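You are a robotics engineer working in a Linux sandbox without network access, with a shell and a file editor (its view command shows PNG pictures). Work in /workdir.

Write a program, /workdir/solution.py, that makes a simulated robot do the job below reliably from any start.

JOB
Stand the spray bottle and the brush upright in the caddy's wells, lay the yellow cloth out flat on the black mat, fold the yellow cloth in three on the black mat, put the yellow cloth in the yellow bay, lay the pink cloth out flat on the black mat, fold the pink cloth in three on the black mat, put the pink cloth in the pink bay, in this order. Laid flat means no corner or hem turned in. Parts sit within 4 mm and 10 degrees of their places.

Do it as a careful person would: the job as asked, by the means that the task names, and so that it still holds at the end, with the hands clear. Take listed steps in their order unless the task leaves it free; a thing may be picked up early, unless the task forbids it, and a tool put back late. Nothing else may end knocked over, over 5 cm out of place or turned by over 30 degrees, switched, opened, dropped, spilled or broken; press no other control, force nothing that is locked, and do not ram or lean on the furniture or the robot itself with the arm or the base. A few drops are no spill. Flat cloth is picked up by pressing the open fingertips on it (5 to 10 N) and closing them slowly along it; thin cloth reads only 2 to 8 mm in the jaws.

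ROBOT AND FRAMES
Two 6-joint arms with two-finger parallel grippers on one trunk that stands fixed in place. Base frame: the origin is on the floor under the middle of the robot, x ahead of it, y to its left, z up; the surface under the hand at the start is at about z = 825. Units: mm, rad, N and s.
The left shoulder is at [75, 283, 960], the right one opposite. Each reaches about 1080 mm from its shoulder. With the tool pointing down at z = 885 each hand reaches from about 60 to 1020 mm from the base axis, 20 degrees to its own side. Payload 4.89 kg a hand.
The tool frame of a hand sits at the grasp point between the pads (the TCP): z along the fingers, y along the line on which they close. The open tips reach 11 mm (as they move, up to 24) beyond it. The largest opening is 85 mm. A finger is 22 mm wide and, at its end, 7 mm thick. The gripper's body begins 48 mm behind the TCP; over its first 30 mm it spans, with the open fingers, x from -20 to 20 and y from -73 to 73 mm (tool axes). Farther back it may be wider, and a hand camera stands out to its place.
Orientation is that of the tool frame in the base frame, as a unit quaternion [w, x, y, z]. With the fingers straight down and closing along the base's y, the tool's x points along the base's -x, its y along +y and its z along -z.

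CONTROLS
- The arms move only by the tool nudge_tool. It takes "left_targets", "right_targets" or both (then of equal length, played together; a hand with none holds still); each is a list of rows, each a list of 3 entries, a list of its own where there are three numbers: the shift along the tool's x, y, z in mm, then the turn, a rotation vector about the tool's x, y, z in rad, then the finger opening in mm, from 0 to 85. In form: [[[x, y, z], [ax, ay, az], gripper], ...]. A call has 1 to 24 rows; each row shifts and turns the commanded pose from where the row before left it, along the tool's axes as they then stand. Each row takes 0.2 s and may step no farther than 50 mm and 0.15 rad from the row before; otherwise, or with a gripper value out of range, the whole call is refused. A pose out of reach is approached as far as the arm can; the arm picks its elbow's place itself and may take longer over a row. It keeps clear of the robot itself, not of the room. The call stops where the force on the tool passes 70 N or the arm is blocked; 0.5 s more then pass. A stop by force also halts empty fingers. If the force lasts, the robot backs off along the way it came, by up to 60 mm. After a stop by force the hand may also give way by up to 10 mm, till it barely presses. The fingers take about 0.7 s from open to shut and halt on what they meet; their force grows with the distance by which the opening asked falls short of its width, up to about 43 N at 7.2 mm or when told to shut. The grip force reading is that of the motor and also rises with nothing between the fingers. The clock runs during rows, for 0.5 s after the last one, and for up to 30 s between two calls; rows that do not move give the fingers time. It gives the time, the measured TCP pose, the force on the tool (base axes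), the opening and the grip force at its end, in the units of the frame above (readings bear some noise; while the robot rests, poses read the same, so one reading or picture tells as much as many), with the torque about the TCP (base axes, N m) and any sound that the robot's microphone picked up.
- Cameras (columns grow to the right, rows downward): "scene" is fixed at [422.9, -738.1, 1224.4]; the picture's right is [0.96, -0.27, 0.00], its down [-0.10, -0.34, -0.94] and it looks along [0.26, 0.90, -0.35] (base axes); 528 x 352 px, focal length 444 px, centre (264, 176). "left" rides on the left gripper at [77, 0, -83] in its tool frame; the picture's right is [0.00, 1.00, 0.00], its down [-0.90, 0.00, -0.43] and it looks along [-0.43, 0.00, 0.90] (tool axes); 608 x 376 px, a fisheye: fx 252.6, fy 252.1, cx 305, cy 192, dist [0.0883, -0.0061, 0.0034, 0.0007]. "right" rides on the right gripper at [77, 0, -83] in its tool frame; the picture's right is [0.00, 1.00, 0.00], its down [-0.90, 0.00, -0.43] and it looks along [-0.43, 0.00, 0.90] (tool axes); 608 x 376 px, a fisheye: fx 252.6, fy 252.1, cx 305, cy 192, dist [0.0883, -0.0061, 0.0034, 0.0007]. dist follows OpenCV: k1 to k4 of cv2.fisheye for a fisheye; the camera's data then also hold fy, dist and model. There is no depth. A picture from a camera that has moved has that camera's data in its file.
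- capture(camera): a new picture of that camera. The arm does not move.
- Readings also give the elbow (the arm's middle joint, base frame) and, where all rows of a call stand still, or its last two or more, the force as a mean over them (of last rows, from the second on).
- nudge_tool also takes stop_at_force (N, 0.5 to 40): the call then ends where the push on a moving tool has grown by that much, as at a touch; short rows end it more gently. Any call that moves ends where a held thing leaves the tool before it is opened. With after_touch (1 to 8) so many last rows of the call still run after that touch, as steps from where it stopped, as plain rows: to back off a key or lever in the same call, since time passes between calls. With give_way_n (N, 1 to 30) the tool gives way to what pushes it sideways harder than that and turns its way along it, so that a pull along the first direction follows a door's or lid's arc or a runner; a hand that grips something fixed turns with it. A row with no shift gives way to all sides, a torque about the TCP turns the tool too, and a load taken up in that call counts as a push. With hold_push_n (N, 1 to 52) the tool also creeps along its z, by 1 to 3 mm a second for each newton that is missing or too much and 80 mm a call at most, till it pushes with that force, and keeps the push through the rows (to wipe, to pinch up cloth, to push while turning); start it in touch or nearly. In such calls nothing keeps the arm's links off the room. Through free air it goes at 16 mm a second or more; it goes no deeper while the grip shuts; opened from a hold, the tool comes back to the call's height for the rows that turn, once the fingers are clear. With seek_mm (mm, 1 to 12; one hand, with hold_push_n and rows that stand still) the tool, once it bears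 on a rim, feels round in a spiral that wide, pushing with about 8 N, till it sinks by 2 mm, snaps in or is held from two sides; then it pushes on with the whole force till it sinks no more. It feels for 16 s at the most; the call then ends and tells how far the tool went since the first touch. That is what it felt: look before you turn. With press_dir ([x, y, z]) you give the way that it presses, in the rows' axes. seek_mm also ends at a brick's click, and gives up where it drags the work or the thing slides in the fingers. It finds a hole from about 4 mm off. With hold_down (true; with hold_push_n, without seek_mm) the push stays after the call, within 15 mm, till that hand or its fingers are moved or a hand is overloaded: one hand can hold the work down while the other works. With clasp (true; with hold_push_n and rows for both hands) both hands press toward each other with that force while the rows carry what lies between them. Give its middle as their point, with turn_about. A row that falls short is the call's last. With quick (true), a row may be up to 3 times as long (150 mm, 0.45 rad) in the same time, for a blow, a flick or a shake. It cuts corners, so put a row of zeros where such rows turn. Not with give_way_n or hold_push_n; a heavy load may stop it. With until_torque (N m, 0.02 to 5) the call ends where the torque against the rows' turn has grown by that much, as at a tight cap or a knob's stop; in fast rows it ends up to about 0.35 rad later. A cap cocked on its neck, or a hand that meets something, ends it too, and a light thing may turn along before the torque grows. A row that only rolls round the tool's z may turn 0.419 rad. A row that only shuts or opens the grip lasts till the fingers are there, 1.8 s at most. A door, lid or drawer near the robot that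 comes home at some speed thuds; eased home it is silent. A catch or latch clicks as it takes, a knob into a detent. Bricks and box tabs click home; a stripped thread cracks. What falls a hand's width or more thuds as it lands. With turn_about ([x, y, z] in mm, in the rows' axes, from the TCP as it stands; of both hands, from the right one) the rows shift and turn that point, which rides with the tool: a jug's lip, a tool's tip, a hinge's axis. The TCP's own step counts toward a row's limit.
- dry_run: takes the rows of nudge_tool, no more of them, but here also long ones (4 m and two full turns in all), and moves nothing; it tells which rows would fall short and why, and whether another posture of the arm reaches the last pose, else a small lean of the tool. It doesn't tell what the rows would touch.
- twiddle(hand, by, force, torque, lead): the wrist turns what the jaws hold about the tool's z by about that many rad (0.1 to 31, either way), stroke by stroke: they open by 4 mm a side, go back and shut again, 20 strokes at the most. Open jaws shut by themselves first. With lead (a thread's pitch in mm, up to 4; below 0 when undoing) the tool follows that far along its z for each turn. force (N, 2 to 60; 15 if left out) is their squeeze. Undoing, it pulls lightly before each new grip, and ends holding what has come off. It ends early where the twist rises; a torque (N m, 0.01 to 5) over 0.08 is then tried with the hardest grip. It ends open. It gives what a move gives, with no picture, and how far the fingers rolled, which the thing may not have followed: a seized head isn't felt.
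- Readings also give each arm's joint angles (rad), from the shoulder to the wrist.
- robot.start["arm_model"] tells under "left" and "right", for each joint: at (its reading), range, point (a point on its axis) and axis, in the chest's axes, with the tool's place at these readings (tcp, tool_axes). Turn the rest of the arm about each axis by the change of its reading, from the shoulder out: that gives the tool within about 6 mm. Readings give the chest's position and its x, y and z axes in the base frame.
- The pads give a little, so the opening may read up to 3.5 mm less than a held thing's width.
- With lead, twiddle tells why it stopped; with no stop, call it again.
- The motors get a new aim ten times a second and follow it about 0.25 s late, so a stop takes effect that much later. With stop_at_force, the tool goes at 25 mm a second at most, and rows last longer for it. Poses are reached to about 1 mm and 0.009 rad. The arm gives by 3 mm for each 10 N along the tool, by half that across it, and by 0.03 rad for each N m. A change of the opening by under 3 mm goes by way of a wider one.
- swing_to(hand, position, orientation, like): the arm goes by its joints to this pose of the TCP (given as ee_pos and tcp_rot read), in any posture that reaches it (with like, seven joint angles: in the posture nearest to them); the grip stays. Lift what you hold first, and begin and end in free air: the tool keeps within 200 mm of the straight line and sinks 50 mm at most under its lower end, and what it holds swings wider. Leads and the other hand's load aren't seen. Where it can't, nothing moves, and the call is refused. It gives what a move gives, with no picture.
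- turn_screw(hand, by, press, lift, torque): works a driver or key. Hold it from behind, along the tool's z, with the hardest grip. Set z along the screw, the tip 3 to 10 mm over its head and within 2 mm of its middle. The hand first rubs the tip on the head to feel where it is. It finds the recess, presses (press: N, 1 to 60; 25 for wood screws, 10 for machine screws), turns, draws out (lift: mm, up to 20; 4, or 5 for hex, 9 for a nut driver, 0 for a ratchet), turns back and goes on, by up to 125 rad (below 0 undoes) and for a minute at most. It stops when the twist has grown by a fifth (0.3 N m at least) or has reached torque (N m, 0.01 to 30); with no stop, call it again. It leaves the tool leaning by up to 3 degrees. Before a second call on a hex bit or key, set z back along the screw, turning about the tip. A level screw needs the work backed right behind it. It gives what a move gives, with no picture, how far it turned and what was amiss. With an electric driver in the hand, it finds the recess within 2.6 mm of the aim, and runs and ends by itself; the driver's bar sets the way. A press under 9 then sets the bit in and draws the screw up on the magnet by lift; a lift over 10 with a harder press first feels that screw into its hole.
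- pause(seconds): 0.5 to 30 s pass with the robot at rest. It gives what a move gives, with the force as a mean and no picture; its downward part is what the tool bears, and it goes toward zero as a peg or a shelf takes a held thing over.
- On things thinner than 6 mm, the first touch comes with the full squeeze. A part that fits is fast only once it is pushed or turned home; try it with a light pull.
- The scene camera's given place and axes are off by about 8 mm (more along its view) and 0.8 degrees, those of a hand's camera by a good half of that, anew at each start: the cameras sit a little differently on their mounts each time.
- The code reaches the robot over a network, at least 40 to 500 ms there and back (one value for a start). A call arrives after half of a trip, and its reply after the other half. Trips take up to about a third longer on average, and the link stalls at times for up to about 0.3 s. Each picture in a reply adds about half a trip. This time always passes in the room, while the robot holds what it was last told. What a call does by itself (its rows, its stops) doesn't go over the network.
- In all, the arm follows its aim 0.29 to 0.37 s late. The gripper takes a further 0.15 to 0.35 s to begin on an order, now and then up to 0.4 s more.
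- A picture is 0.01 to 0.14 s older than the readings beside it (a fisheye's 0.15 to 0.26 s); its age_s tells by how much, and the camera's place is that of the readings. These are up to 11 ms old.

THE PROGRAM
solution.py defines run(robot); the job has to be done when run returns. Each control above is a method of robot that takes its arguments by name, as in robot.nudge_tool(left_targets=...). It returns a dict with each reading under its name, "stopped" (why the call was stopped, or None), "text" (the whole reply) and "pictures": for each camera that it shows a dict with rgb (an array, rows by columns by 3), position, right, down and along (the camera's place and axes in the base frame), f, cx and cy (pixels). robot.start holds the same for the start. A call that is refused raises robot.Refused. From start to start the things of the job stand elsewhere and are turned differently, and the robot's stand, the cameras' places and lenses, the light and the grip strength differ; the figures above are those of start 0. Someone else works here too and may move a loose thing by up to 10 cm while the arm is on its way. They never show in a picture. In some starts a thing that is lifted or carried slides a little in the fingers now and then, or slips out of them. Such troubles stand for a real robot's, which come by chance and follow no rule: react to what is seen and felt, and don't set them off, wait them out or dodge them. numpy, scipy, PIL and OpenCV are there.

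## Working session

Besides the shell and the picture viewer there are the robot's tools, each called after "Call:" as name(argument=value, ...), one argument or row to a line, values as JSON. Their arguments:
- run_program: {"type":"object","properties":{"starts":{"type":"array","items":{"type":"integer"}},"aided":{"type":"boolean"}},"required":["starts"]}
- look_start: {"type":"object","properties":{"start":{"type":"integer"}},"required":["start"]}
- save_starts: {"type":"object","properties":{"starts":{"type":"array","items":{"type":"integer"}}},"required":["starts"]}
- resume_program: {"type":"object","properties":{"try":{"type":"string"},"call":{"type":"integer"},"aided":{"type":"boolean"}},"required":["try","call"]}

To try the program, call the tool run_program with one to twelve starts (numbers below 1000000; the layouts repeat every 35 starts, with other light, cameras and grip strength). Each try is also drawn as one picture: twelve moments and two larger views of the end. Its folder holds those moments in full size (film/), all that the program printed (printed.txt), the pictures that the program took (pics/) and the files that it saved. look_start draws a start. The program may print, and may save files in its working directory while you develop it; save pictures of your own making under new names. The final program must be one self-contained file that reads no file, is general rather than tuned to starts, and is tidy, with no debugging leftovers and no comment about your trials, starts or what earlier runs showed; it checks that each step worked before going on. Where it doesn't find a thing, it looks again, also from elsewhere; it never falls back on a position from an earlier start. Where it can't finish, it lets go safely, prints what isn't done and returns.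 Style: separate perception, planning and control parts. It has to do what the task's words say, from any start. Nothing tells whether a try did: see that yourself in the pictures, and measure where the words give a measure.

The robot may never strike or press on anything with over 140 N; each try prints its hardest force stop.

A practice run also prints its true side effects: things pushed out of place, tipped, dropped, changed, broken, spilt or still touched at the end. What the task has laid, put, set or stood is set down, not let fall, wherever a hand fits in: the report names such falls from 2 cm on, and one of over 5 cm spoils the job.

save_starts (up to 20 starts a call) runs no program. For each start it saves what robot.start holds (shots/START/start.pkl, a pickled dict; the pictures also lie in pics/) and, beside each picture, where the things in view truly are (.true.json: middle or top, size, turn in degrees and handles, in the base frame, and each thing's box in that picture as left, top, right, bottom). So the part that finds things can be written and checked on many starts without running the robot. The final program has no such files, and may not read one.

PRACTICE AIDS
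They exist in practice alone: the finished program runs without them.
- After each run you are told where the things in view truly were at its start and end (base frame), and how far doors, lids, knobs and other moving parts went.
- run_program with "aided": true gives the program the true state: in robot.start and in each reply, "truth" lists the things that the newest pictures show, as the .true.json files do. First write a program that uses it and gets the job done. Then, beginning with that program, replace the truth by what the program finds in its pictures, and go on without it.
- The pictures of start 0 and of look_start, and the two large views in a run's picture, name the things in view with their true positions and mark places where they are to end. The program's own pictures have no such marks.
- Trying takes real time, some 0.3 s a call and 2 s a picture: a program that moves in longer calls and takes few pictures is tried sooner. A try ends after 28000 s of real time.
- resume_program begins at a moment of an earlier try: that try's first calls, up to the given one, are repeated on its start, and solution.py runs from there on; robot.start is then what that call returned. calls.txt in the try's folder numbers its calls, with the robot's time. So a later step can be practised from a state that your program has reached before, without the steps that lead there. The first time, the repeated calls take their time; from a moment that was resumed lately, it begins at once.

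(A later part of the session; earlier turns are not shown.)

```bash
cd /workdir && cat src/43_cloth_hands.py
```

```text
# ----------------------------------------------------------------------------
# Control: handling cloth
# ----------------------------------------------------------------------------

PINCH_PUSH = 8.0
LEAST_CLOTH, ONE_PLEAT = 1.0, 3.3       # openings: below the first the jaws are empty
COMB_STEP, COMB_OPENING = 1.0, 50.0
HANGING_PLACE, STRIP_HEIGHT, STRIP_LEAN, STRIP_RELEASE = 90.0, 105.0, deg(20), 22.0
WAY_BACK = ((18, 82), (28, 52), (10, 42), (-14, 28), (-31, 15))     # from the hanging place: along u, and height


def step_tilt(step, opening):
    """The hand's tilt that sets one fingertip so much higher than the other."""
    return np.clip(step / (opening + 7), -0.2, 0.2)


class ClothHands(Bench):
    """Pinches, lays and smooths cloth. held has the pinch of each hand that holds some."""

    def __init__(self, hands, planner):
        super().__init__(hands, planner.mat)
        self.planner, self.held = planner, {}

    def grip(self, hand):
        """A hand's pinch as the hand now stands."""
        pinch, aim = self.held[hand], self.hands.aim[hand]
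        return pinch._replace(at=self.where(hand)[:2], inward=turned(pinch.inward, aim.yaw - pinch.yaw), yaw=aim.yaw,
                              lean=aim.lean, bisector=turned(pinch.bisector, aim.yaw - pinch.yaw))

    def holding(self):
        """Whether every hand still has its cloth; those that have not are struck off."""
        lost = [h for h in self.held if self.hands.width(h) < LEAST_CLOTH]
        for hand in lost:
            del self.held[hand]
        return not lost

    def _at(self, hand, h, shift=(0.0, 0.0)):
        """The present place, shifted along the mat, with the fingertips h over it."""
        return Pose(self.mat.world(self.where(hand)[:2] + shift, h + 11 * np.sin(norm(self.hands.aim[hand].lean))))

    def _work_jaws(self, openings, shifts, push, step_up=0.0):
        """Goes through openings while pressing down. Each hand shifts by so much per mm of opening,
        and tilts so that the finger which stands still is step_up higher than the other."""
        paths = {}
        for hand, shift in shifts.items():
            start = self.hands.aim[hand]
            paths[hand] = [start] * 3
            for k, opening in enumerate(openings):
                creep = 0.03 * (k % 2) * U          # rows that move keep to their time
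                offset = self.mat.along(shift * (opening - start.grip) + creep)
                sink = tip_rise(opening) - tip_rise(start.grip)
                tilt = (step_tilt(step_up, start.grip) - step_tilt(step_up, opening)) * self.mat.along(unit(shift))[:2]
                paths[hand].append(Pose(start.p + offset - sink * UP, start.yaw, opening, start.lean + tilt))
        self.hands.press(paths, push)

    def pinch(self, pinches, thickness=0.0, floor=0.0):
        """Presses open fingertips on the cloth and draws the outer one in. True if all hold it.

        With a thickness, the inner finger stands on so much cloth and the outer one beside it.
        """
        pinches = {h: p._replace(lean=p.lean + step_tilt(thickness, p.opening) * self.mat.along(p.inward)[:2])
                   for h, p in pinches.items()}
        self.travel({h: self.planner.pose(p, 40.0) for h, p in pinches.items()})
        self.hands.move({h: self.planner.pose(p, floor + thickness + 4.0) for h, p in pinches.items()}, step=20.0)
        opening = max(p.opening for p in pinches.values())
        self._work_jaws(np.r_[np.linspace(opening, 0, 9)[1:], 0, 0, 0],
                        {h: -p.inward / 2 for h, p in pinches.items()}, PINCH_PUSH, thickness)
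        say(self.hands, ' shut', *pinches)
        self.held.update(pinches)
        self.hands.move({h: self._at(h, floor + thickness + 14.0)._replace(lean=p.lean) for h, p in pinches.items()}, step=10.0)
        say(self.hands, ' pinched', *pinches)
        return self.holding()

    def _lift_off(self, hands):
        self.hands.move({h: Pose(self.hands.aim[h].p + 45 * UP) for h in hands}, step=25.0)
        for hand in hands:
            self.held.pop(hand, None)

    def let_go(self, hands):
        """Lowers what the hands hold, opens them and lifts them off."""
        if hands:
            self.hands.move({h: self._at(h, 12.0) for h in hands})
            self.hands.move({h: Pose(grip=45.0) for h in hands})
            self._lift_off(hands)

    def undo_pinch(self, hands, floor=0.0, extra=14.0):
        """Sets a pinched rim down with its edge outward and draws the pleat out flat."""
        if not hands:
            return
        grips = {h: self.grip(h) for h in hands}
        self.hands.move({h: [self._at(h, floor + z, d * g.inward) for d, z in ((0.0, 11.0), (8.0, 3.0))]
                         for h, g in grips.items()}, step=8.0)
        self.stroke({h: -8.0 * g.inward for h, g in grips.items()})
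        opening = max(g.opening for g in grips.values()) + extra
        self._work_jaws(np.r_[np.linspace(0, opening, 10)[1:], opening, opening],
                        {h: -g.inward / 2 for h, g in grips.items()}, STROKE_PUSH)
        self._lift_off(hands)

    def slide(self, moves, floor=0.0):
        """Presses shut fingertips on the cloth and draws it along: by hand, a place and a shift."""
        poses = {}
        for hand, (at, shift) in moves.items():
            yaw = self.planner.free_yaw(hand, (at, at + shift), self.hands.aim[hand].yaw)
            poses[hand] = Pose(self.mat.world(at, 40.0), yaw, 0.0, UPRIGHT)
        self.travel(poses)
        self.hands.move({h: self._at(h, floor + 3.0) for h in moves}, step=20.0)
        self.stroke({h: shift for h, (_, shift) in moves.items()})
        self.hands.move({h: self._at(h, 30.0) for h in moves}, step=25.0)

    def trail_out(self, turn):
        """Lets the cloth hang from the left hand and draws it out along the table."""
        world, (u, v, h), aim = self.mat.world, self.where(LEFT), self.hands.aim[LEFT]
        rise = [aim._replace(p=world((u, v), max(h, 60.0))),
                Pose(world((0.2 * u, v), max(h, 190.0)), aim.yaw + 0.3 * turn, 0.0, UPRIGHT),
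                Pose(world((0, 0.8 * v), 330.0), aim.yaw + 0.6 * turn, 0.0, UPRIGHT),
                Pose(world((10, -60), 360.0), aim.yaw + turn, 0.0, UPRIGHT)]
        lane = (((15, -110), 360.0), ((15, -110), 326.0), ((8, 0), 271.0), ((-10, 215), 46.0), ((-10, 245), 21.0))
        if self.hands.move({LEFT: [within_reach(LEFT, pose) for pose in rise]}):
            self.hands.move({LEFT: [Pose(world(*stage)) for stage in lane]}, step=35.0)
        say(self.hands, ' trailed', LEFT)
        return self.holding()

    def _hoist(self, lay):
        """Lifts the cloth with both hands and swings it to the start of its lane."""
        lane, start = lay.lane, {h: self.where(h)[:2] for h in HANDS}
        middle, hem = (start[LEFT] + start[RIGHT]) / 2, start[LEFT] - start[RIGHT]
        swing = wrap(heading(lane.left) - heading(hem))
        along, top = lane.way[0]
        goals = {h: [] for h in HANDS}
        for t, rise in ((0.1, 0.33), (0.3, 0.67), (0.6, 0.95), (1.0, 1.0)):
            centre = middle * (1 - t) + (along * lane.drag + (lane.middle @ lane.left) * lane.left) * t
            half = direction(heading(hem) + swing * t) * norm(hem) / 2
            for h in HANDS:
                aim = self.hands.aim[h]
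                pose = Pose(self.mat.world(centre + SIDE[h] * half, top * rise), aim.yaw + lay.turns[h] * t, 0.0,
                            turned(aim.lean, swing * t))
                goals[h].append(within_reach(h, pose))
        self.hands.move(goals)
        return self.holding()

    def lay_out(self, lay):
        """Lifts the cloth, draws it taut between the hands and lays it down along the lane."""
        lane, hands = lay.lane, self.hands
        middle = (lay.ends[LEFT] + lay.ends[RIGHT]) / 2

        def stage(span, along, height, across=lane.left):
            at = along * lane.drag + (middle @ lane.left) * lane.left
            poses = {h: hands.aim[h]._replace(p=self.mat.world(at + SIDE[h] * span / 2 * across, height)) for h in HANDS}
            upright = {h: within_reach(h, pose._replace(lean=UPRIGHT)) for h, pose in poses.items()}
            return upright if gap_between(upright[LEFT], upright[RIGHT]) > 0 else poses

        if self._hoist(lay):
            widest = min(CLOTH_SIDE + 10, norm(lay.ends[LEFT] - lay.ends[RIGHT]) + 4)
            hands.move({h: Pose(pose.p) for h, pose in stage(widest, *lane.way[0]).items()}, step=3.0, stop_at_force=1.2)
        span = norm(hands.pos(LEFT) - hands.pos(RIGHT)) - 7
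        say(hands, ' taut %.0f' % span, LEFT, RIGHT)
        end, across = middle @ lane.drag, unit(lay.ends[LEFT] - lay.ends[RIGHT])
        stages = [stage(span, *point) for point in lane.way[1:]]
        stages += [stage(span, end - 45, 45.0, across), stage(span, end, 16.0, across)]
        for _ in HANDS:
            if hands.move({h: [poses[h] for poses in stages] for h in HANDS}, step=28.0):
                break
            stages = [poses for poses in stages if poses[LEFT].p[2] < hands.aim[LEFT].p[2]] or stages[-1:]
        say(hands, ' laid', LEFT, RIGHT)
        return self.holding()

    def set_down(self):
        """Releases cloth that was drawn along: a single pleat is drawn flat, a bunch is let go."""
        if len(self.held) == 2 and gap_between(*(self.hands.aim[h]._replace(lean=UPRIGHT) for h in HANDS)) < 2:
            self._release([RIGHT])
            self.travel({RIGHT: self.parked(RIGHT)})
        self._release(list(self.held))

    def _release(self, hands):
        if any(self.hands.aim[h].lean.any() for h in hands):
            self.hands.move({h: Pose(lean=UPRIGHT) for h in hands})
        self.undo_pinch([h for h in hands if self.hands.width(h) < ONE_PLEAT or self.held[h].trust > SURE])
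        self.let_go([h for h in hands if h in self.held])

    def turn_over(self, hinge, drag, floor):
        """Carries the held hem over a line through hinge and lets it go on the far side; gives where, by hand."""
        goals = {}
        for hand in HANDS:
            at = self.where(hand)[:2]
            radius = (hinge - at) @ drag
            goals[hand] = [Pose(self.mat.world(at + drag * (radius * (1 - np.cos(t)) - 6 * t / np.pi),
                                               floor + 7 + 0.8 * radius * np.sin(t)))
                           for t in np.linspace(0, np.pi, 9)[1:]]
        self.hands.move(goals, step=15.0)
        say(self.hands, ' flipped', LEFT, RIGHT)
        places = {h: self.where(h)[:2] for h in HANDS}
        self.hands.move({h: [self._at(h, floor + 7, 0.75 * opening * drag)._replace(grip=opening) for opening in (8.0, 16.0, 24.0)]
                         for h in HANDS}, rest=2)
        self._lift_off(HANDS)
        return places

    def comb(self, pins, floor):
        """Pins the cloth with one fingertip of each hand while the other one opens away inward, to stroke a hem out."""
        tilt = step_tilt(COMB_STEP, 0.0)
        self.travel({h: Pose(self.mat.world(p.at, 40.0), p.yaw, 0.0, p.lean + tilt * self.mat.along(p.inward)[:2])
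                     for h, p in pins.items()})
        self.hands.move({h: self._at(h, floor + 2.0) for h in pins}, step=20.0)
        openings = np.r_[np.linspace(0, COMB_OPENING, 9)[1:], COMB_OPENING, COMB_OPENING]
        self._work_jaws(openings, {h: p.inward / 2 for h, p in pins.items()}, STROKE_PUSH, -COMB_STEP)
        self._lift_off(list(pins))

    def shift_strip(self, start, end):
        """Presses the right hand's open fingertips on a strip and slides it from one frame to another; False if they snag."""
        low = 6.0 - tip_rise(70.0)
        self.travel({RIGHT: Pose(start.world((0, 0), 50.0), start.yaw, 70.0, UPRIGHT)})
        self.hands.move({RIGHT: Pose(start.world((0, 0), low))}, step=20.0)
        hands = self.hands
        path = hands.paths({RIGHT: Pose(end.world((0, 0), low), end.yaw)}, step=3.0)[RIGHT]
        smooth = hands.press({RIGHT: [hands.aim[RIGHT]] * 6 + path}, STROKE_PUSH)
        self._lift_off([RIGHT])
        return smooth

    def hoist_strip(self, bay, places, turn):
        """Lifts folded cloth by its edge till it hangs over the mat, in line with the hands' places in a bay."""
        goals = {}
        for hand, place in places.items():
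            hanging = self.mat.world((HANGING_PLACE, self.mat.local(bay.world(place))[1]), STRIP_HEIGHT)
            goals[hand] = [Pose(self.mat.world(self.where(hand)[:2] + 15 * U, 60.0)),
                           Pose(hanging, self.hands.aim[hand].yaw + turn)]
        self.hands.move(goals, step=25.0)
        say(self.hands, ' hoisted', LEFT, RIGHT)
        return self.holding()

    def lay_back(self):
        """Lowers the hanging strip to the mat so that a flap which has fallen open is folded over again."""
        if self.held:
            self.hands.move({h: [Pose(self.mat.world((HANGING_PLACE + u, self.where(h)[1] - 30), height)) for u, height in WAY_BACK]
                             for h in self.held}, step=15.0)

    def carry_strip(self, bay, places):
        """Takes the hanging cloth over the caddy's walls to a bay."""
        goals = {}
        for hand, place in places.items():
            over = bay.world(place + 35 * U, STRIP_HEIGHT + 12)
            lean = lean_to_reach(hand, over - 50 * UP, bay.along(U)[:2], STRIP_LEAN * bay.along(U)[:2])
            goals[hand] = [Pose(self.hands.aim[hand].p + 14 * UP + self.mat.along(20 * U)), Pose(over, lean=lean)]
        self.hands.move(goals, step=25.0)
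        say(self.hands, ' over', LEFT, RIGHT)
        return self.holding()

    def bring_back(self):
        """Lifts whatever is still held till it hangs free, and lets it down on the mat."""
        hands = self.hands
        if len(self.held) == 1:
            (hand,) = self.held
            self.travel({OTHER[hand]: self.parked(OTHER[hand])})
            aim, high = hands.aim[hand], self.mat.world((10.0, 0.0), 360.0)
            lift = [aim._replace(p=self.mat.world(self.where(hand), h)) for h in (120.0, 240.0, 360.0)]
            yaw = np.clip(aim.yaw, *(arm_heading(hand, high) + np.array([-2.4, 2.4])))
            hands.move({hand: [within_reach(hand, pose) for pose in lift + [Pose(high, yaw, 0.0, UPRIGHT)]]}, step=30.0)
            hands.move({hand: [Pose(self.mat.world((60.0, 0.0), 260.0)), Pose(self.mat.world((-110.0, 0.0), 30.0))]}, step=30.0)
        elif self.held:
            hands.move({h: [Pose(self.mat.world((u, self.where(h)[1]), height), lean=UPRIGHT)
                            for u, height in ((HANGING_PLACE - 30, STRIP_HEIGHT + 20), (-90.0, 20.0))] for h in HANDS}, step=25.0)
        self.let_go(list(self.held))

    def bed_strip(self, bay, places):
        """Lays the hanging cloth down in the bay, lets its edge fall outward and draws the fingers off."""
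        hands, goals = self.hands, {}
        for hand, place in places.items():
            aim = hands.aim[hand]
            low = 3.0 + (STRIP_RELEASE / 2 + 7) * np.sin(norm(aim.lean))
            goals[hand] = [Pose(bay.world(place + ahead * U, low + height),
                                lean=lean_to_reach(hand, bay.world(place + ahead * U, low + height), bay.along(U)[:2],
                                                   STRIP_LEAN * bay.along(U)[:2]))
                           for ahead, height in ((35, 52), (20, 24), (9, 7), (0, 0))]
        hands.move(goals, step=10.0, stop_at_force=10.0)
        say(hands, ' bedded', LEFT, RIGHT)
        hands.move({h: Pose(grip=STRIP_RELEASE) for h in places})
        hands.move({h: Pose(hands.aim[h].p + 30 * unit(UP - 0.6 * np.r_[hands.aim[h].lean, 0])) for h in places}, step=8.0)
        self._lift_off(list(places))
```

```bash
cd /workdir && cat src/21_cloth.py src/32_grips.py
```

```text
# ----------------------------------------------------------------------------
# Perception: cloth
# ----------------------------------------------------------------------------

Dye = namedtuple("Dye", "hues saturation weights")
DYES = {"yellow": Dye((17, 35), 110, (0.5, 0.5, -1.0)), "pink": Dye((150, 179), 55, (1.0, -1.0, 0.0))}

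# A point of the rim that sticks out; trust (0 to 1) tells how much it looks like a cut corner,
# and bends how crooked the rim is after and before it.
Corner = namedtuple("Corner", "at inward trust bends", defaults=((0.0, 0.0),))


def colour_mask(rgb, colour):
    """Where the colour shows, out to half its strength at a blurred edge."""
    dye = DYES[colour]
    hue, saturation, value = cv2.split(cv2.cvtColor(rgb, cv2.COLOR_RGB2HSV))
    strength = cv2.GaussianBlur(rgb.astype(np.float32) @ np.float32(dye.weights), (0, 0), 1.0)
    right_hue = (hue > dye.hues[0]) & (hue < dye.hues[1]) & (value > 25)
    pure = cv2.morphologyEx((right_hue & (saturation > dye.saturation)).astype(np.uint8), cv2.MORPH_OPEN, disc(1))
    if not pure.any():
        return pure > 0
    core = cv2.erode(cv2.morphologyEx(pure, cv2.MORPH_CLOSE, disc(3)), disc(8))
    full = cv2.dilate(strength * pure, disc(7))
    rim = (cv2.dilate(pure, disc(4)) > 0) & (strength > 0.5 * full) & (strength > 0.25 * np.median(strength[pure > 0]))
    return rim | (core > 0)


def disc(radius):
    return cv2.getStructuringElement(cv2.MORPH_ELLIPSE, (2 * radius + 1,) * 2)


def fit_line(points):
    """Middle, direction (first to last point) and scatter of points along a line."""
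    middle = points.mean(0)
    along = np.linalg.svd(points - middle, full_matrices=False)[2][0]
    along = along * np.sign(along @ (points[-1] - points[0]))
    return middle, along, cross2(points - middle, along).std()


class Outline:
    """The rim of a cloth seen from above: points a millimetre apart, anticlockwise; and dark creases within it."""

    def __init__(self, points, hidden, creases):
        self.points, self.hidden, self.creases = points, hidden, creases
        twice = cross2(points, np.roll(points, -1, 0))
        self.area = twice.sum() / 2
        self.centre = ((points + np.roll(points, -1, 0)) * twice[:, None]).sum(0) / (3 * twice.sum())
        self.corners = self._corners()

    def rim_point(self, i):
        p, n = self.points, len(self.points)
        return Corner(p[i], unit(perp(p[(i + 15) % n] - p[i - 15])), 0.0)

    def _corners(self):
        p, n = self.points, len(self.points)
        before, after = p - np.roll(p, 9, 0), np.roll(p, -9, 0) - p
        turn = np.arctan2(cross2(before, after), (before * after).sum(1))
        corners = []
        for i in np.flatnonzero(turn > deg(25)):
            near = np.arange(i - 12, i + 13) % n
            if turn[i] == turn[near].max() and not self.hidden[near].any():
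                inward = unit(perp(unit(p[(i + 20) % n] - p[(i + 3) % n]) + unit(p[i - 3] - p[i - 20])))
                bends = [fit_line(p[(i + s * np.arange(4, 60)) % n])[2] for s in (1, -1)]
                corners.append(Corner(p[i], inward, (self._squareness(i, 18) + self._squareness(i, 40)) / 2, bends))
        return corners

    def _squareness(self, i, leg):
        """How well two straight hems of this length meet in a sharp right angle at point i."""
        p, n = self.points, len(self.points)
        (m0, d0, e0), (m1, d1, e1) = (fit_line(p[(i + s * np.arange(4, leg)) % n]) for s in (-1, 1))
        if abs(cross2(d0, d1)) < 0.3:
            return 0.0
        meet = m0 + d0 * cross2(m1 - m0, d1) / cross2(d0, d1)
        angle = np.arccos(np.clip(d0 @ d1, -1, 1))
        rounding = max(norm(p[np.arange(i - 8, i + 9) % n] - meet).min() - 1.5, 0)
        return np.exp(-((angle - np.pi / 2) / deg(20)) ** 2 - (rounding / 2.5) ** 2 - ((e0 + e1) * 15 / leg) ** 2)


def find_creases(rgb, rim):
    """The pixels within a contour that lie in narrow shadows."""
    inside = cv2.fillPoly(np.zeros(rgb.shape[:2], np.uint8), [rim], 1)
    red = cv2.GaussianBlur(rgb[..., 0].astype(np.float32), (0, 0), 2) * inside
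    depth = cv2.morphologyEx(red, cv2.MORPH_BLACKHAT, disc(14))
    return (depth > 0.07 * np.median(red[inside > 0])) & (cv2.erode(inside, disc(6)) > 0)


def find_cloth(view, frame, colour, allowed, centre=(0, 0), half=270, h=1.0):
    """The outline of the largest patch of the colour within allowed(u, v); None if there is none."""
    step = 0.5
    grid = square_grid(centre, half, step)
    rgb, seen = view.from_above(frame, grid, h)
    seen &= allowed(grid[..., 0], grid[..., 1])
    mask = colour_mask(rgb * seen[..., None], colour).astype(np.uint8)
    rims = cv2.findContours(mask, cv2.RETR_EXTERNAL, cv2.CHAIN_APPROX_NONE)[0]
    rim = max(rims, key=cv2.contourArea, default=None)
    if rim is None or cv2.contourArea(rim) * step ** 2 < 1500:
        return None
    cols, rows = rim[:, 0].T
    unseen = cv2.dilate(np.pad(~seen, 1, constant_values=True).astype(np.uint8), disc(3))[1:-1, 1:-1]
    points = gaussian_filter1d(grid[rows, cols], 1.5, axis=0, mode="wrap")
    length = np.r_[0, np.cumsum(norm(np.diff(points, axis=0)))]
    even = np.arange(0, length[-1], 1.0)
    hidden = np.interp(even, length, unseen[rows, cols]) > 0
    points = np.stack([np.interp(even, length, points[:, k]) for k in (0, 1)], 1)
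    outline = Outline(points, hidden, grid[::2, ::2][find_creases(rgb, rim)[::2, ::2]])
    DEBUG_outline(rgb, grid, outline)
    return outline


class Box:
    """The rectangle that most of an outline follows; its axes a and b are those nearest u and v."""

    def __init__(self, outline):
        p = outline.points[~outline.hidden]
        along = np.roll(p, -8, 0) - np.roll(p, 8, 0)
        headings = np.arctan2(along[:, 1], along[:, 0])
        angle = np.angle(np.exp(4j * headings).sum()) / 4
        for width in deg([20, 10, 5]):
            off = wrap(headings - angle, 0, np.pi / 2)
            angle += np.average(off, weights=np.exp(-(off / width) ** 2) + 1e-9)
        self.angle, self.axes = angle, np.array([direction(angle), perp(direction(angle))])
        limits = np.zeros((2, 2))
        for k, axis in enumerate(self.axes):
            for side, sign in enumerate((-1, 1)):
                facing = np.abs(wrap(headings - heading(perp(sign * axis)))) < deg(20)
                reach = (p[facing] if facing.sum() > 15 else p) @ axis * sign
                limits[k, side] = sign * np.percentile(reach, 65 if facing.sum() > 15 else 100)
        self.size = limits[:, 1] - limits[:, 0]
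        self.centre = limits.mean(1) @ self.axes
        self.outline = outline

    def point(self, ab):
        return self.centre + np.asarray(ab, float) @ self.axes

    def corner(self, signs):
        return self.point(np.asarray(signs) * self.size / 2)

    def inward(self, signs):
        return unit(-np.asarray(signs, float) @ self.axes)

    def missing(self, signs):
        """How far the cloth stays short of a corner of the box, along the diagonal."""
        return ((self.outline.points - self.corner(signs)) @ self.inward(signs)).min()

    def tip(self, signs):
        """The cloth's own corner nearest to one of the box; its trust is nil if the rim is blunt there."""
        near = [c for c in self.outline.corners if norm(c.at - self.corner(signs)) < 60]
        blunt = Corner(self.corner(signs) + self.missing(signs) * self.inward(signs), self.inward(signs), 0.0)
        return max(near + [blunt], key=lambda corner: corner.trust)

    def misfit(self):
        """How far the outline strays from the box at most."""
        outside = np.abs((self.outline.points - self.centre) @ self.axes.T) - self.size / 2
        return np.abs(outside.max(1)).max()

    def hem_point(self, k, side, across):
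        """The point of the rim on one side along axis k, at a given place along the other."""
        local = (self.outline.points - self.centre) @ self.axes.T
        near = local[(local[:, k] * side > 0) & (np.abs(local[:, 1 - k] - across) < 8), k]
        reach = np.median(near) if len(near) else side * self.size[k] / 2
        return self.centre + reach * self.axes[k] + across * self.axes[1 - k]

    def roughest_side(self):
        """The way out to the hem that is least straight."""
        hems = {(k, side): np.array([self.hem_point(k, side, across) for across in range(-105, 106, 15)])
                for k in (0, 1) for side in (-1, 1)}
        k, side = max(hems, key=lambda key: fit_line(hems[key])[2])
        return side * self.axes[k]

    def spread(self):
        """Whether the cloth lies open, though perhaps rumpled."""
        return self.outline.area > 0.87 * CLOTH_SIDE ** 2 and np.abs(self.size - CLOTH_SIDE).max() < 28

    def blunt_corners(self):
        return [signs for signs in BOX_CORNERS if self.tip(signs).trust < 0.25]

    def creased_at(self, signs):
        """Whether shadows on the cloth show a fold on top of it at a corner."""
        return (norm(self.outline.creases - self.corner(signs)) < 2 * self.missing(signs) + 25).sum() > 10

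    def _on_mat(self):
        return np.abs(self.outline.points).max() < MAT_SIDE / 2 - 3 and abs(self.angle) < deg(8)

    def flat(self):
        """Whether the cloth lies on the mat at its full size, with straight hems and four sharp corners."""
        return (self.outline.area > 0.97 * CLOTH_SIDE ** 2 and np.abs(self.size - CLOTH_SIDE).max() < 6 and self._on_mat()
                and self.misfit() < 6 and not self.blunt_corners() and max(map(self.missing, BOX_CORNERS)) < 5)

    def nearly_flat(self):
        """Whether it lies so but for small tucks at its rim."""
        return (self.outline.area > 0.94 * CLOTH_SIDE ** 2 and np.abs(self.size - CLOTH_SIDE).max() < 12 and self._on_mat()
                and self.misfit() < 15)

    def folded_to(self, width):
        slack = 0.06 * width + 6
        return abs(self.size[0] - width) < slack and abs(self.size[1] - CLOTH_SIDE) < 16 and self.misfit() < slack


BOX_CORNERS = ((-1, -1), (1, -1), (1, 1), (-1, 1))

# A folded cloth in its bay: its middle and its turn, in the bay's frame.
Strip = namedtuple("Strip", "centre angle")


def trailing(view, mat, colour, u):
    """How far cloth that hangs from the hands, on the mat's line at u, reaches out behind them."""
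    grid = square_grid((0, 0), MAT_SIDE / 2, 1.0)
    rgb, seen = view.from_above(mat, grid)
    behind = u - grid[colour_mask(rgb * seen[..., None], colour), 0]
    return np.sort(behind)[-200] if len(behind) > 200 else 0.0


class BayPicture:
    """A bay and its surroundings from above, a pixel to the millimetre. Its floor has the colour of its cloth,
    so the cloth is found by what has changed since a picture of the empty bay."""

    HALF = 190

    def __init__(self, view, bay):
        self.bay, self.grid = bay, square_grid((0, 0), self.HALF, 1.0)
        self.rgb, self.seen = view.from_above(bay, self.grid, 3.0)
        self.wall_tops = view.from_above(bay, self.grid, WALL_HEIGHT)[0]
        self.light = np.log(cv2.GaussianBlur(self.rgb.astype(np.float32), (0, 0), 1.2) + 10)

    def strip(self, empty):
        """The folded cloth, found by the shadow along its edges; None if no strip of the right size shows."""
        change, options = (self.light - empty.light)[..., 0], []
        ticks = self.grid[0, :, 0]
        for angle in deg(np.arange(-12, 12.1, 1.0)):
            turn = cv2.getRotationMatrix2D((self.HALF - 0.5,) * 2, -np.degrees(angle), 1.0)
            upright = cv2.warpAffine(change, turn, change.shape)[::-1]
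            sides, side_steps = paired_edges(ticks, upright[np.abs(ticks) < 105].mean(0), 56, (76, 96))
            between = (ticks > sides[0] + 8) & (ticks < sides[1] - 8)
            ends, end_steps = paired_edges(ticks, upright[:, between].mean(1), 139, (232, 262))
            options.append((np.r_[side_steps, end_steps], Strip(turned(np.array([sides.mean(), ends.mean()]), angle), angle)))
        steps, strip = max(options, key=lambda option: option[0] @ (1, 1, 0.3, 0.3))
        log('   strip', strip, (steps * 1000).round())
        return strip if steps.mean() > 0.008 else None

    def over_walls(self, colour):
        """Along how many millimetres the bay's walls are covered with the colour."""
        points, normals = rectangle_rim(BAY_SIZE + 5, 1.0, 0.0)
        across = points[:, None] + normals[:, None] * np.arange(-3, 4)[:, None]
        cols, rows = np.int32(self.HALF + across[..., 0]), np.int32(self.HALF - across[..., 1])
        hue, saturation, _ = cv2.split(cv2.cvtColor(self.wall_tops[rows, cols], cv2.COLOR_RGB2HSV))
        dye = DYES[colour]
        return ((hue > dye.hues[0]) & (hue < dye.hues[1]) & (saturation > 0.8 * dye.saturation)).all(1).sum()

    def likely_cloth(self, empty, colour):
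        """Places that have the colour, in the base frame: first those round which most has changed."""
        seen = self.seen & empty.seen
        change = self.light - empty.light
        change = np.abs(change - np.median(change[seen], 0)).max(-1) * seen
        coloured = cv2.erode(np.uint8(colour_mask(self.rgb, colour) & seen), disc(6))
        evidence = (cv2.GaussianBlur(np.minimum(change, 0.2), (0, 0), 22) * coloured)[::12, ::12].ravel()
        order = np.argsort(-evidence)
        return self.bay.world(self.grid[::12, ::12].reshape(-1, 2)[order[evidence[order] > 0.01]])


def paired_edges(ticks, profile, reach, widths):
    """Where a profile rises most and, so much farther on, falls most; and by how much a millimetre."""
    slope = gaussian_filter1d(profile, 1.5, order=1)
    width = ticks[None] - ticks[:, None]
    allowed = (ticks[:, None] > -reach) & (ticks[None] < reach) & (width >= widths[0]) & (width <= widths[1])
    low, high = np.unravel_index(np.argmax(np.where(allowed, slope[:, None] - slope[None], -np.inf)), width.shape)
    return ticks[[low, high]], np.array([slope[low], -slope[high]])


# ----------------------------------------------------------------------------
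# Planning: where and how to pinch cloth (places and directions in the mat's frame)
# ----------------------------------------------------------------------------

CORNER_OPENING, CORNER_LIP, CORNER_MARGIN, FLAP_LIP = 34.0, 7.0, 17.0, 18.0
SURE = 0.58                     # trust from which a tip counts as a cut corner
NEXT_CORNER = 215.0             # from the jaws, a hem's other end is nearer than this, the opposite corner farther
LEAST_GAP, LEAST_ROOM = 8.0, 6.0

# A pinch: its middle, the way from the outer finger to the inner one, the hand's yaw and lean,
# the opening that it starts with, the trust that it takes a corner, and that corner's bisector.
Pinch = namedtuple("Pinch", "at inward yaw lean opening trust bisector")

# A lane to lay cloth in: the way it is drawn, the left hand's side, the hands' way (pairs of distance along
# the lane and height), where the held corners end (middle between them, and half their distance), and its merit.
Lane = namedtuple("Lane", "drag left way middle half merit")
OVER_EDGE = ((TABLE_EDGE - 40, 265.0), (TABLE_EDGE - 40, 130.0), (TABLE_EDGE + 15, 70.0))
FROM_ABOVE = np.array([(0.0, 270.0), (30.0, 225.0), (100.0, 175.0), (175.0, 115.0)])
HALF = CLOTH_SIDE / 2
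AWAY_LANES = (Lane(V, -U, OVER_EDGE, HALF * V, HALF, 30.0), Lane(U, V, OVER_EDGE, HALF * U, HALF, 30.0))
BACK_LANES = (Lane(-V, -U, FROM_ABOVE - (205, 0), -HALF * V, HALF, 10.0),
              Lane(-U, V, FROM_ABOVE - (145, 0), -HALF * U, HALF, 0.0))
DIAGONAL_LANE = Lane(-U, V, 0.85 * FROM_ABOVE - (135, 0), np.array([-100.0, 30.0]), np.sqrt(2) * HALF, 0.0)

# How to lay cloth held at two corners: the lane and, for each hand, its pinch, its turn on the way and where it ends.
Lay = namedtuple("Lay", "lane pinches turns ends merit")


def pair_merit(a, b, distance):
    """How likely two tips with these trusts are to be the ends of one hem."""
    return a * b * np.interp(distance, [150, 190, 262, 290], [0, 1, 1, 0])


def from_tip(pinch):
    """The way from a corner's tip to the shut jaws, with the cloth laid flat."""
    aside = np.sqrt(2) * pinch.bisector - pinch.inward
    return (CORNER_LIP + CORNER_OPENING) * pinch.inward + CORNER_MARGIN * aside


class Planner:
    """Chooses poses on the mat that the arms reach and that keep clear of things and of each other."""

    def __init__(self, mat, obstacles):
        self.mat, self.obstacles = mat, obstacles

    def pose(self, pinch, h=0.0):
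        """The pose with a pinch's open fingertips h over the mat."""
        rise = 11 * np.sin(norm(pinch.lean)) - tip_rise(pinch.opening)
        return Pose(self.mat.world(pinch.at, h + rise), pinch.yaw, pinch.opening, pinch.lean)

    def pinches(self, hand, rim, inset, opening, may_lean=False):
        """The pinches that close square to the rim at a point, the least rolled first."""
        at = rim.at + inset * rim.inward
        above = self.mat.world(at, 60.0)
        across = self.mat.along(perp(rim.inward))[:2]
        lean = lean_to_reach(hand, above, across * np.sign(across @ outward(hand, above)))
        if norm(lean) > (deg(32) if may_lean else 0):
            return []
        yaws = self.mat.yaw + heading(rim.inward) + np.pi * (np.arange(-3, 3) + 0.5)
        options = [Pinch(at, rim.inward, yaw, lean, opening, rim.trust, rim.inward)
                   for yaw in sorted(yaws, key=lambda yaw: abs(yaw - arm_heading(hand, above)))
                   if in_roll_range(hand, above, yaw)]
        return [p for p in options if self.obstacles.room(hand, self.pose(p)) > LEAST_ROOM]

    def corner_pinches(self, hand, corner, may_lean=False):
        """The pinches that close along either hem of a corner, as cloth pleats best that way."""
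        options = []
        for side, bend in zip((-1, 1), corner.bends):
            along, aside = turned(corner.inward, side * deg(45)), turned(corner.inward, -side * deg(45))
            rim = Corner(corner.at + CORNER_MARGIN * aside, along, corner.trust - 0.02 * min(bend, 4))
            options += [pinch._replace(bisector=corner.inward) for pinch in
                        self.pinches(hand, rim, CORNER_LIP + CORNER_OPENING / 2, CORNER_OPENING, may_lean)]
        return options

    def single(self, outline, rng):
        """The left hand's pinch that most likely takes a corner; None if it reaches no rim."""
        options = []
        for corner in outline.corners:
            options += self.corner_pinches(LEFT, corner, True) if corner.trust > 0.25 else []
        rims = [outline.rim_point(i) for i in range(0, len(outline.points), 30) if not outline.hidden[i]]
        for rim in outline.corners + rims:
            options += self.pinches(LEFT, rim._replace(trust=0.0), 30.0, 40.0, True)

        def merit(pinch):
            facing = direction(pinch.yaw - self.mat.yaw) @ turned(pinch.bisector, deg(45))
            return (pinch.trust + norm(pinch.at - outline.centre) / 600 - norm(pinch.lean) / 3 + 0.04 * facing
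                    - self.trail_turn(pinch)[1] + rng.uniform(0, 0.03))
        return max(options, key=merit, default=None)

    def trail_turn(self, pinch, offset=0.0):
        """The left hand's turn that lets the cloth trail behind its corner, and its cost."""
        best = heading(-V) - heading(pinch.bisector) + offset
        turns = [(wrap(best) + k * np.pi, 0.3 * (k % 2)) for k in range(-2, 3)]
        return min(((turn, cost + 0.02 * abs(turn)) for turn, cost in turns
                    if all(in_roll_range(LEFT, self.mat.world((0, v)), pinch.yaw + turn) for v in (-110, 250))),
                   key=lambda option: option[1])

    def hem(self, outline, best_side, rng):
        """The best lay that starts with pinching two sure corners of one hem; None if there is none.

        best_side is the way toward the hem that should rather be taken, or zero.
        """
        sure, options = [corner for corner in outline.corners if corner.trust > SURE], []
        for a, b in permutations(sure, 2):
            merit = pair_merit(a.trust, b.trust, norm(a.at - b.at))
            lay = merit > 0.25 and self.lay(self.corner_pinches(LEFT, a), self.corner_pinches(RIGHT, b))
            if lay:
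                liked = unit(a.at + b.at - 2 * outline.centre) @ best_side
                options.append((merit + lay.merit / 120 + 0.45 * liked + rng.uniform(0, 0.15), lay))
        return max(options, key=lambda option: option[0], default=(0, None))[1]

    def top_flap(self, box):
        """The lay that opens a strip: both hands pinch its top flap alone, well within the near edge."""
        options = {}
        for hand in HANDS:
            rim = Corner(box.hem_point(0, -1, SIDE[hand] * (box.size[1] / 2 - CORNER_MARGIN - 4)), box.axes[0], 1.0)
            options[hand] = [pinch._replace(bisector=box.inward((-1, SIDE[hand])))
                             for pinch in self.pinches(hand, rim, FLAP_LIP + CORNER_OPENING / 2, CORNER_OPENING)]
        return self.lay(options[LEFT], options[RIGHT])

    def second(self, outline, held, may_be_opposite, least_trust):
        """The lay for the right hand taking the corner opposite the left hand's, or else the next one."""
        for opposite in (True, False)[not may_be_opposite:]:
            near, far = (NEXT_CORNER, 340.0) if opposite else (135.0, NEXT_CORNER + 30 * (not may_be_opposite))
            for corner in sorted(outline.corners, key=lambda corner: -corner.trust):
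                if corner.trust >= least_trust - 0.15 * opposite and near <= norm(corner.at - held.at) < far:
                    toward = self.mat.along(unit(corner.at - held.at))[:2]
                    leaning = [held._replace(lean=angle * toward) for angle in deg([0, 14, 28])]
                    lay = self.lay(leaning, self.corner_pinches(RIGHT, corner), opposite)
                    if lay:
                        return lay
        return None

    def lay(self, lefts, rights, diagonal=False):
        """Chooses among each hand's pinches and among the lanes that keep the cloth's upper face up."""
        options = []
        for left, right in product(lefts, rights):
            hem = left.at - right.at
            if abs(wrap(self.mat.yaw + heading(hem) - np.pi / 2)) < deg(100):
                lanes = AWAY_LANES if cross2(hem, left.bisector + right.bisector) > 0 else BACK_LANES
                options += [self._lay_in(lane, {LEFT: left, RIGHT: right}) for lane in ([DIAGONAL_LANE] if diagonal else lanes)]
        return max(filter(None, options), key=lambda lay: lay.merit, default=None)

    def _lay_in(self, lane, pinches):
        """The lay with these pinches in a lane; None if the wrists or the room between the hands don't allow it."""
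        left, right = pinches[LEFT], pinches[RIGHT]
        swing = wrap(heading(lane.left) - heading(left.at - right.at))
        inward = {h: -SIDE[h] * lane.left - lane.drag * (lane is not DIAGONAL_LANE) for h in HANDS}
        turns = {h: wrap(heading(inward[h]) - heading(pinches[h].bisector), swing) for h in HANDS}
        ends = {h: lane.middle + SIDE[h] * lane.half * lane.left + turned(from_tip(pinches[h]), turns[h]) for h in HANDS}
        places = {h: [self.mat.world(ends[h] - t * lane.drag) for t in (290, 0)] for h in HANDS}
        if not all(in_roll_range(h, p, pinches[h].yaw + turns[h]) for h in HANDS for p in places[h]):
            return None
        gaps = [gap_between(self.pose(left), self.pose(right, h)) for h in (0.0, 40.0)]
        slack = {h: self.mat.world(SIDE[h] * (norm(left.at - right.at) - 7) / 2 * lane.left) for h in HANDS}
        hoisted = []
        for t in (0.0, 0.5, 1.0):
            yaws = {h: pinches[h].yaw + swing * (1 - t) + turns[h] * t for h in HANDS}
            gaps.append(gap_between(*(Pose(places[h][1], yaws[h], 0.0, UPRIGHT) for h in HANDS)))
            hoisted.append(gap_between(*(Pose(slack[h], yaws[h], 0.0, turned(pinches[h].lean, swing)) for h in HANDS)))
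        rolled = sum(abs(pinches[h].yaw - arm_heading(h, places[h][1])) for h in HANDS)
        across_hem = sum(abs(turned(pinches[h].inward, turns[h]) @ lane.drag) for h in HANDS)
        merit = lane.merit + min(*gaps, 20.0) + 15 * across_hem - rolled - 4 * abs(swing) - 30 * norm(left.lean)
        return Lay(lane, pinches, turns, ends, merit) if min(gaps) > LEAST_GAP and min(hoisted) > -2 else None

    def pair(self, corners, inset, opening):
        """A pinch for each hand at its own place on the rim, with the most room between the hands."""
        options = [{LEFT: left, RIGHT: right} for left in self.pinches(LEFT, corners[LEFT], inset, opening)
                   for right in self.pinches(RIGHT, corners[RIGHT], inset, opening)]
        return max(options, key=lambda o: min(gap_between(self.pose(o[LEFT]), self.pose(o[RIGHT])), 60.0), default=None)

    def view(self, hand, centre, looks, yaw):
        """A pose from which a hand's camera sees the table round a place, looking along one of these ways."""
        height, ahead = (231.0, 24.0) if hand == RIGHT else (180.0, -10.0)
        poses = [Pose(self.mat.world(centre + ahead * look, height), self.mat.yaw + heading(look) + k * 2 * np.pi,
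                      OPEN, UPRIGHT) for look in looks for k in (-1, 0, 1)]
        pose = min((p for p in poses if in_roll_range(hand, p.p, p.yaw)), key=lambda p: abs(p.yaw - yaw))
        while not reaches(hand, pose.p):
            pose = pose._replace(p=pose.p - np.r_[10 * outward(hand, pose.p), 0.0])
        return pose

    def free_yaw(self, hand, places, yaw):
        """The yaw nearest to the given one at which shut fingers stand freely on these places."""
        def merit(turn):
            poses = [Pose(self.mat.world(at), yaw + turn, 0.0, UPRIGHT) for at in places]
            allowed = all(in_roll_range(hand, pose.p, pose.yaw) for pose in poses)
            return allowed, min(15.0, *(self.obstacles.room(hand, pose) for pose in poses)), -abs(turn)
        return yaw + max(deg(np.arange(-180, 181, 20.0)), key=merit)


def square_for(box):
    """The flat cloth's place nearest to a box that lies well within the mat: middle and axes."""
    angle = np.clip(box.angle, -deg(5), deg(5))
    play = MAT_SIDE / 2 - 14 - HALF * (np.cos(angle) + abs(np.sin(angle)))
    return np.clip(box.centre, -play, play), np.array([direction(angle), perp(direction(angle))])


def corner_moves(box):
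    """For each corner of a box, the place to press and the shift that brings it to its place on the mat."""
    centre, axes = square_for(box)
    moves = {}
    for signs in BOX_CORNERS:
        tip, goal = box.tip(signs), centre + np.array(signs) * HALF @ axes
        sharp = tip.trust > 0.3
        moves[signs] = (tip.at + (16 if sharp else 38) * box.inward(signs), goal - (tip.at if sharp else box.corner(signs)))
    return moves


def by_hand(moves, pair):
    right, left = sorted(pair, key=lambda signs: 1.1 * signs[1] - signs[0])
    return {LEFT: moves[left], RIGHT: moves[right]}


def smoothing_moves(box):
    """Which two corners to draw where: by hand, the place to press and its shift."""
    moves = corner_moves(box)
    pull = {signs: -shift @ box.inward(signs) for signs, (_, shift) in moves.items()}
    if norm(square_for(box)[0] - box.centre) > 16:
        return by_hand(moves, sorted(BOX_CORNERS, key=pull.get)[2:])
    diagonals = BOX_CORNERS[::2], BOX_CORNERS[1::2]
    return by_hand(moves, max(diagonals, key=lambda pair: sum(norm(moves[s][1]) + pull[s] for s in pair)))


def stretching_moves(box):
    """The moves that draw a wave out where the cloth is narrowest from hem to hem; None if it has none."""
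    chords = [[box.hem_point(k, side, across) for side in (-1, 1)] for k in (0, 1) for across in range(-80, 81, 40)]
    low, high = min(chords, key=lambda ends: norm(ends[1] - ends[0]))
    short, out = CLOTH_SIDE - norm(high - low), unit(high - low)
    if short < 4:
        return None
    ends = {tuple(side * out): (end - 14 * side * out, side * (short / 2 + 1) * out) for side, end in ((-1, low), (1, high))}
    return by_hand(ends, list(ends))


def unrolling_moves(box, signs, on_top):
    """The moves that roll a turned corner out: one on top is stroked outward, one beneath drawn inward."""
    moves, opposite = corner_moves(box), (-signs[0], -signs[1])
    depth, inward = box.missing(signs), box.inward(signs)
    start, length = (0.7 * depth + 6, -2 * depth - 12) if on_top else (8.0, 1.6 * depth + 12)
    moves[signs] = (box.corner(signs) + (depth + start) * inward, length * inward)
    moves[opposite] = (moves[opposite][0], np.zeros(2))
    return by_hand(moves, (signs, opposite))
```

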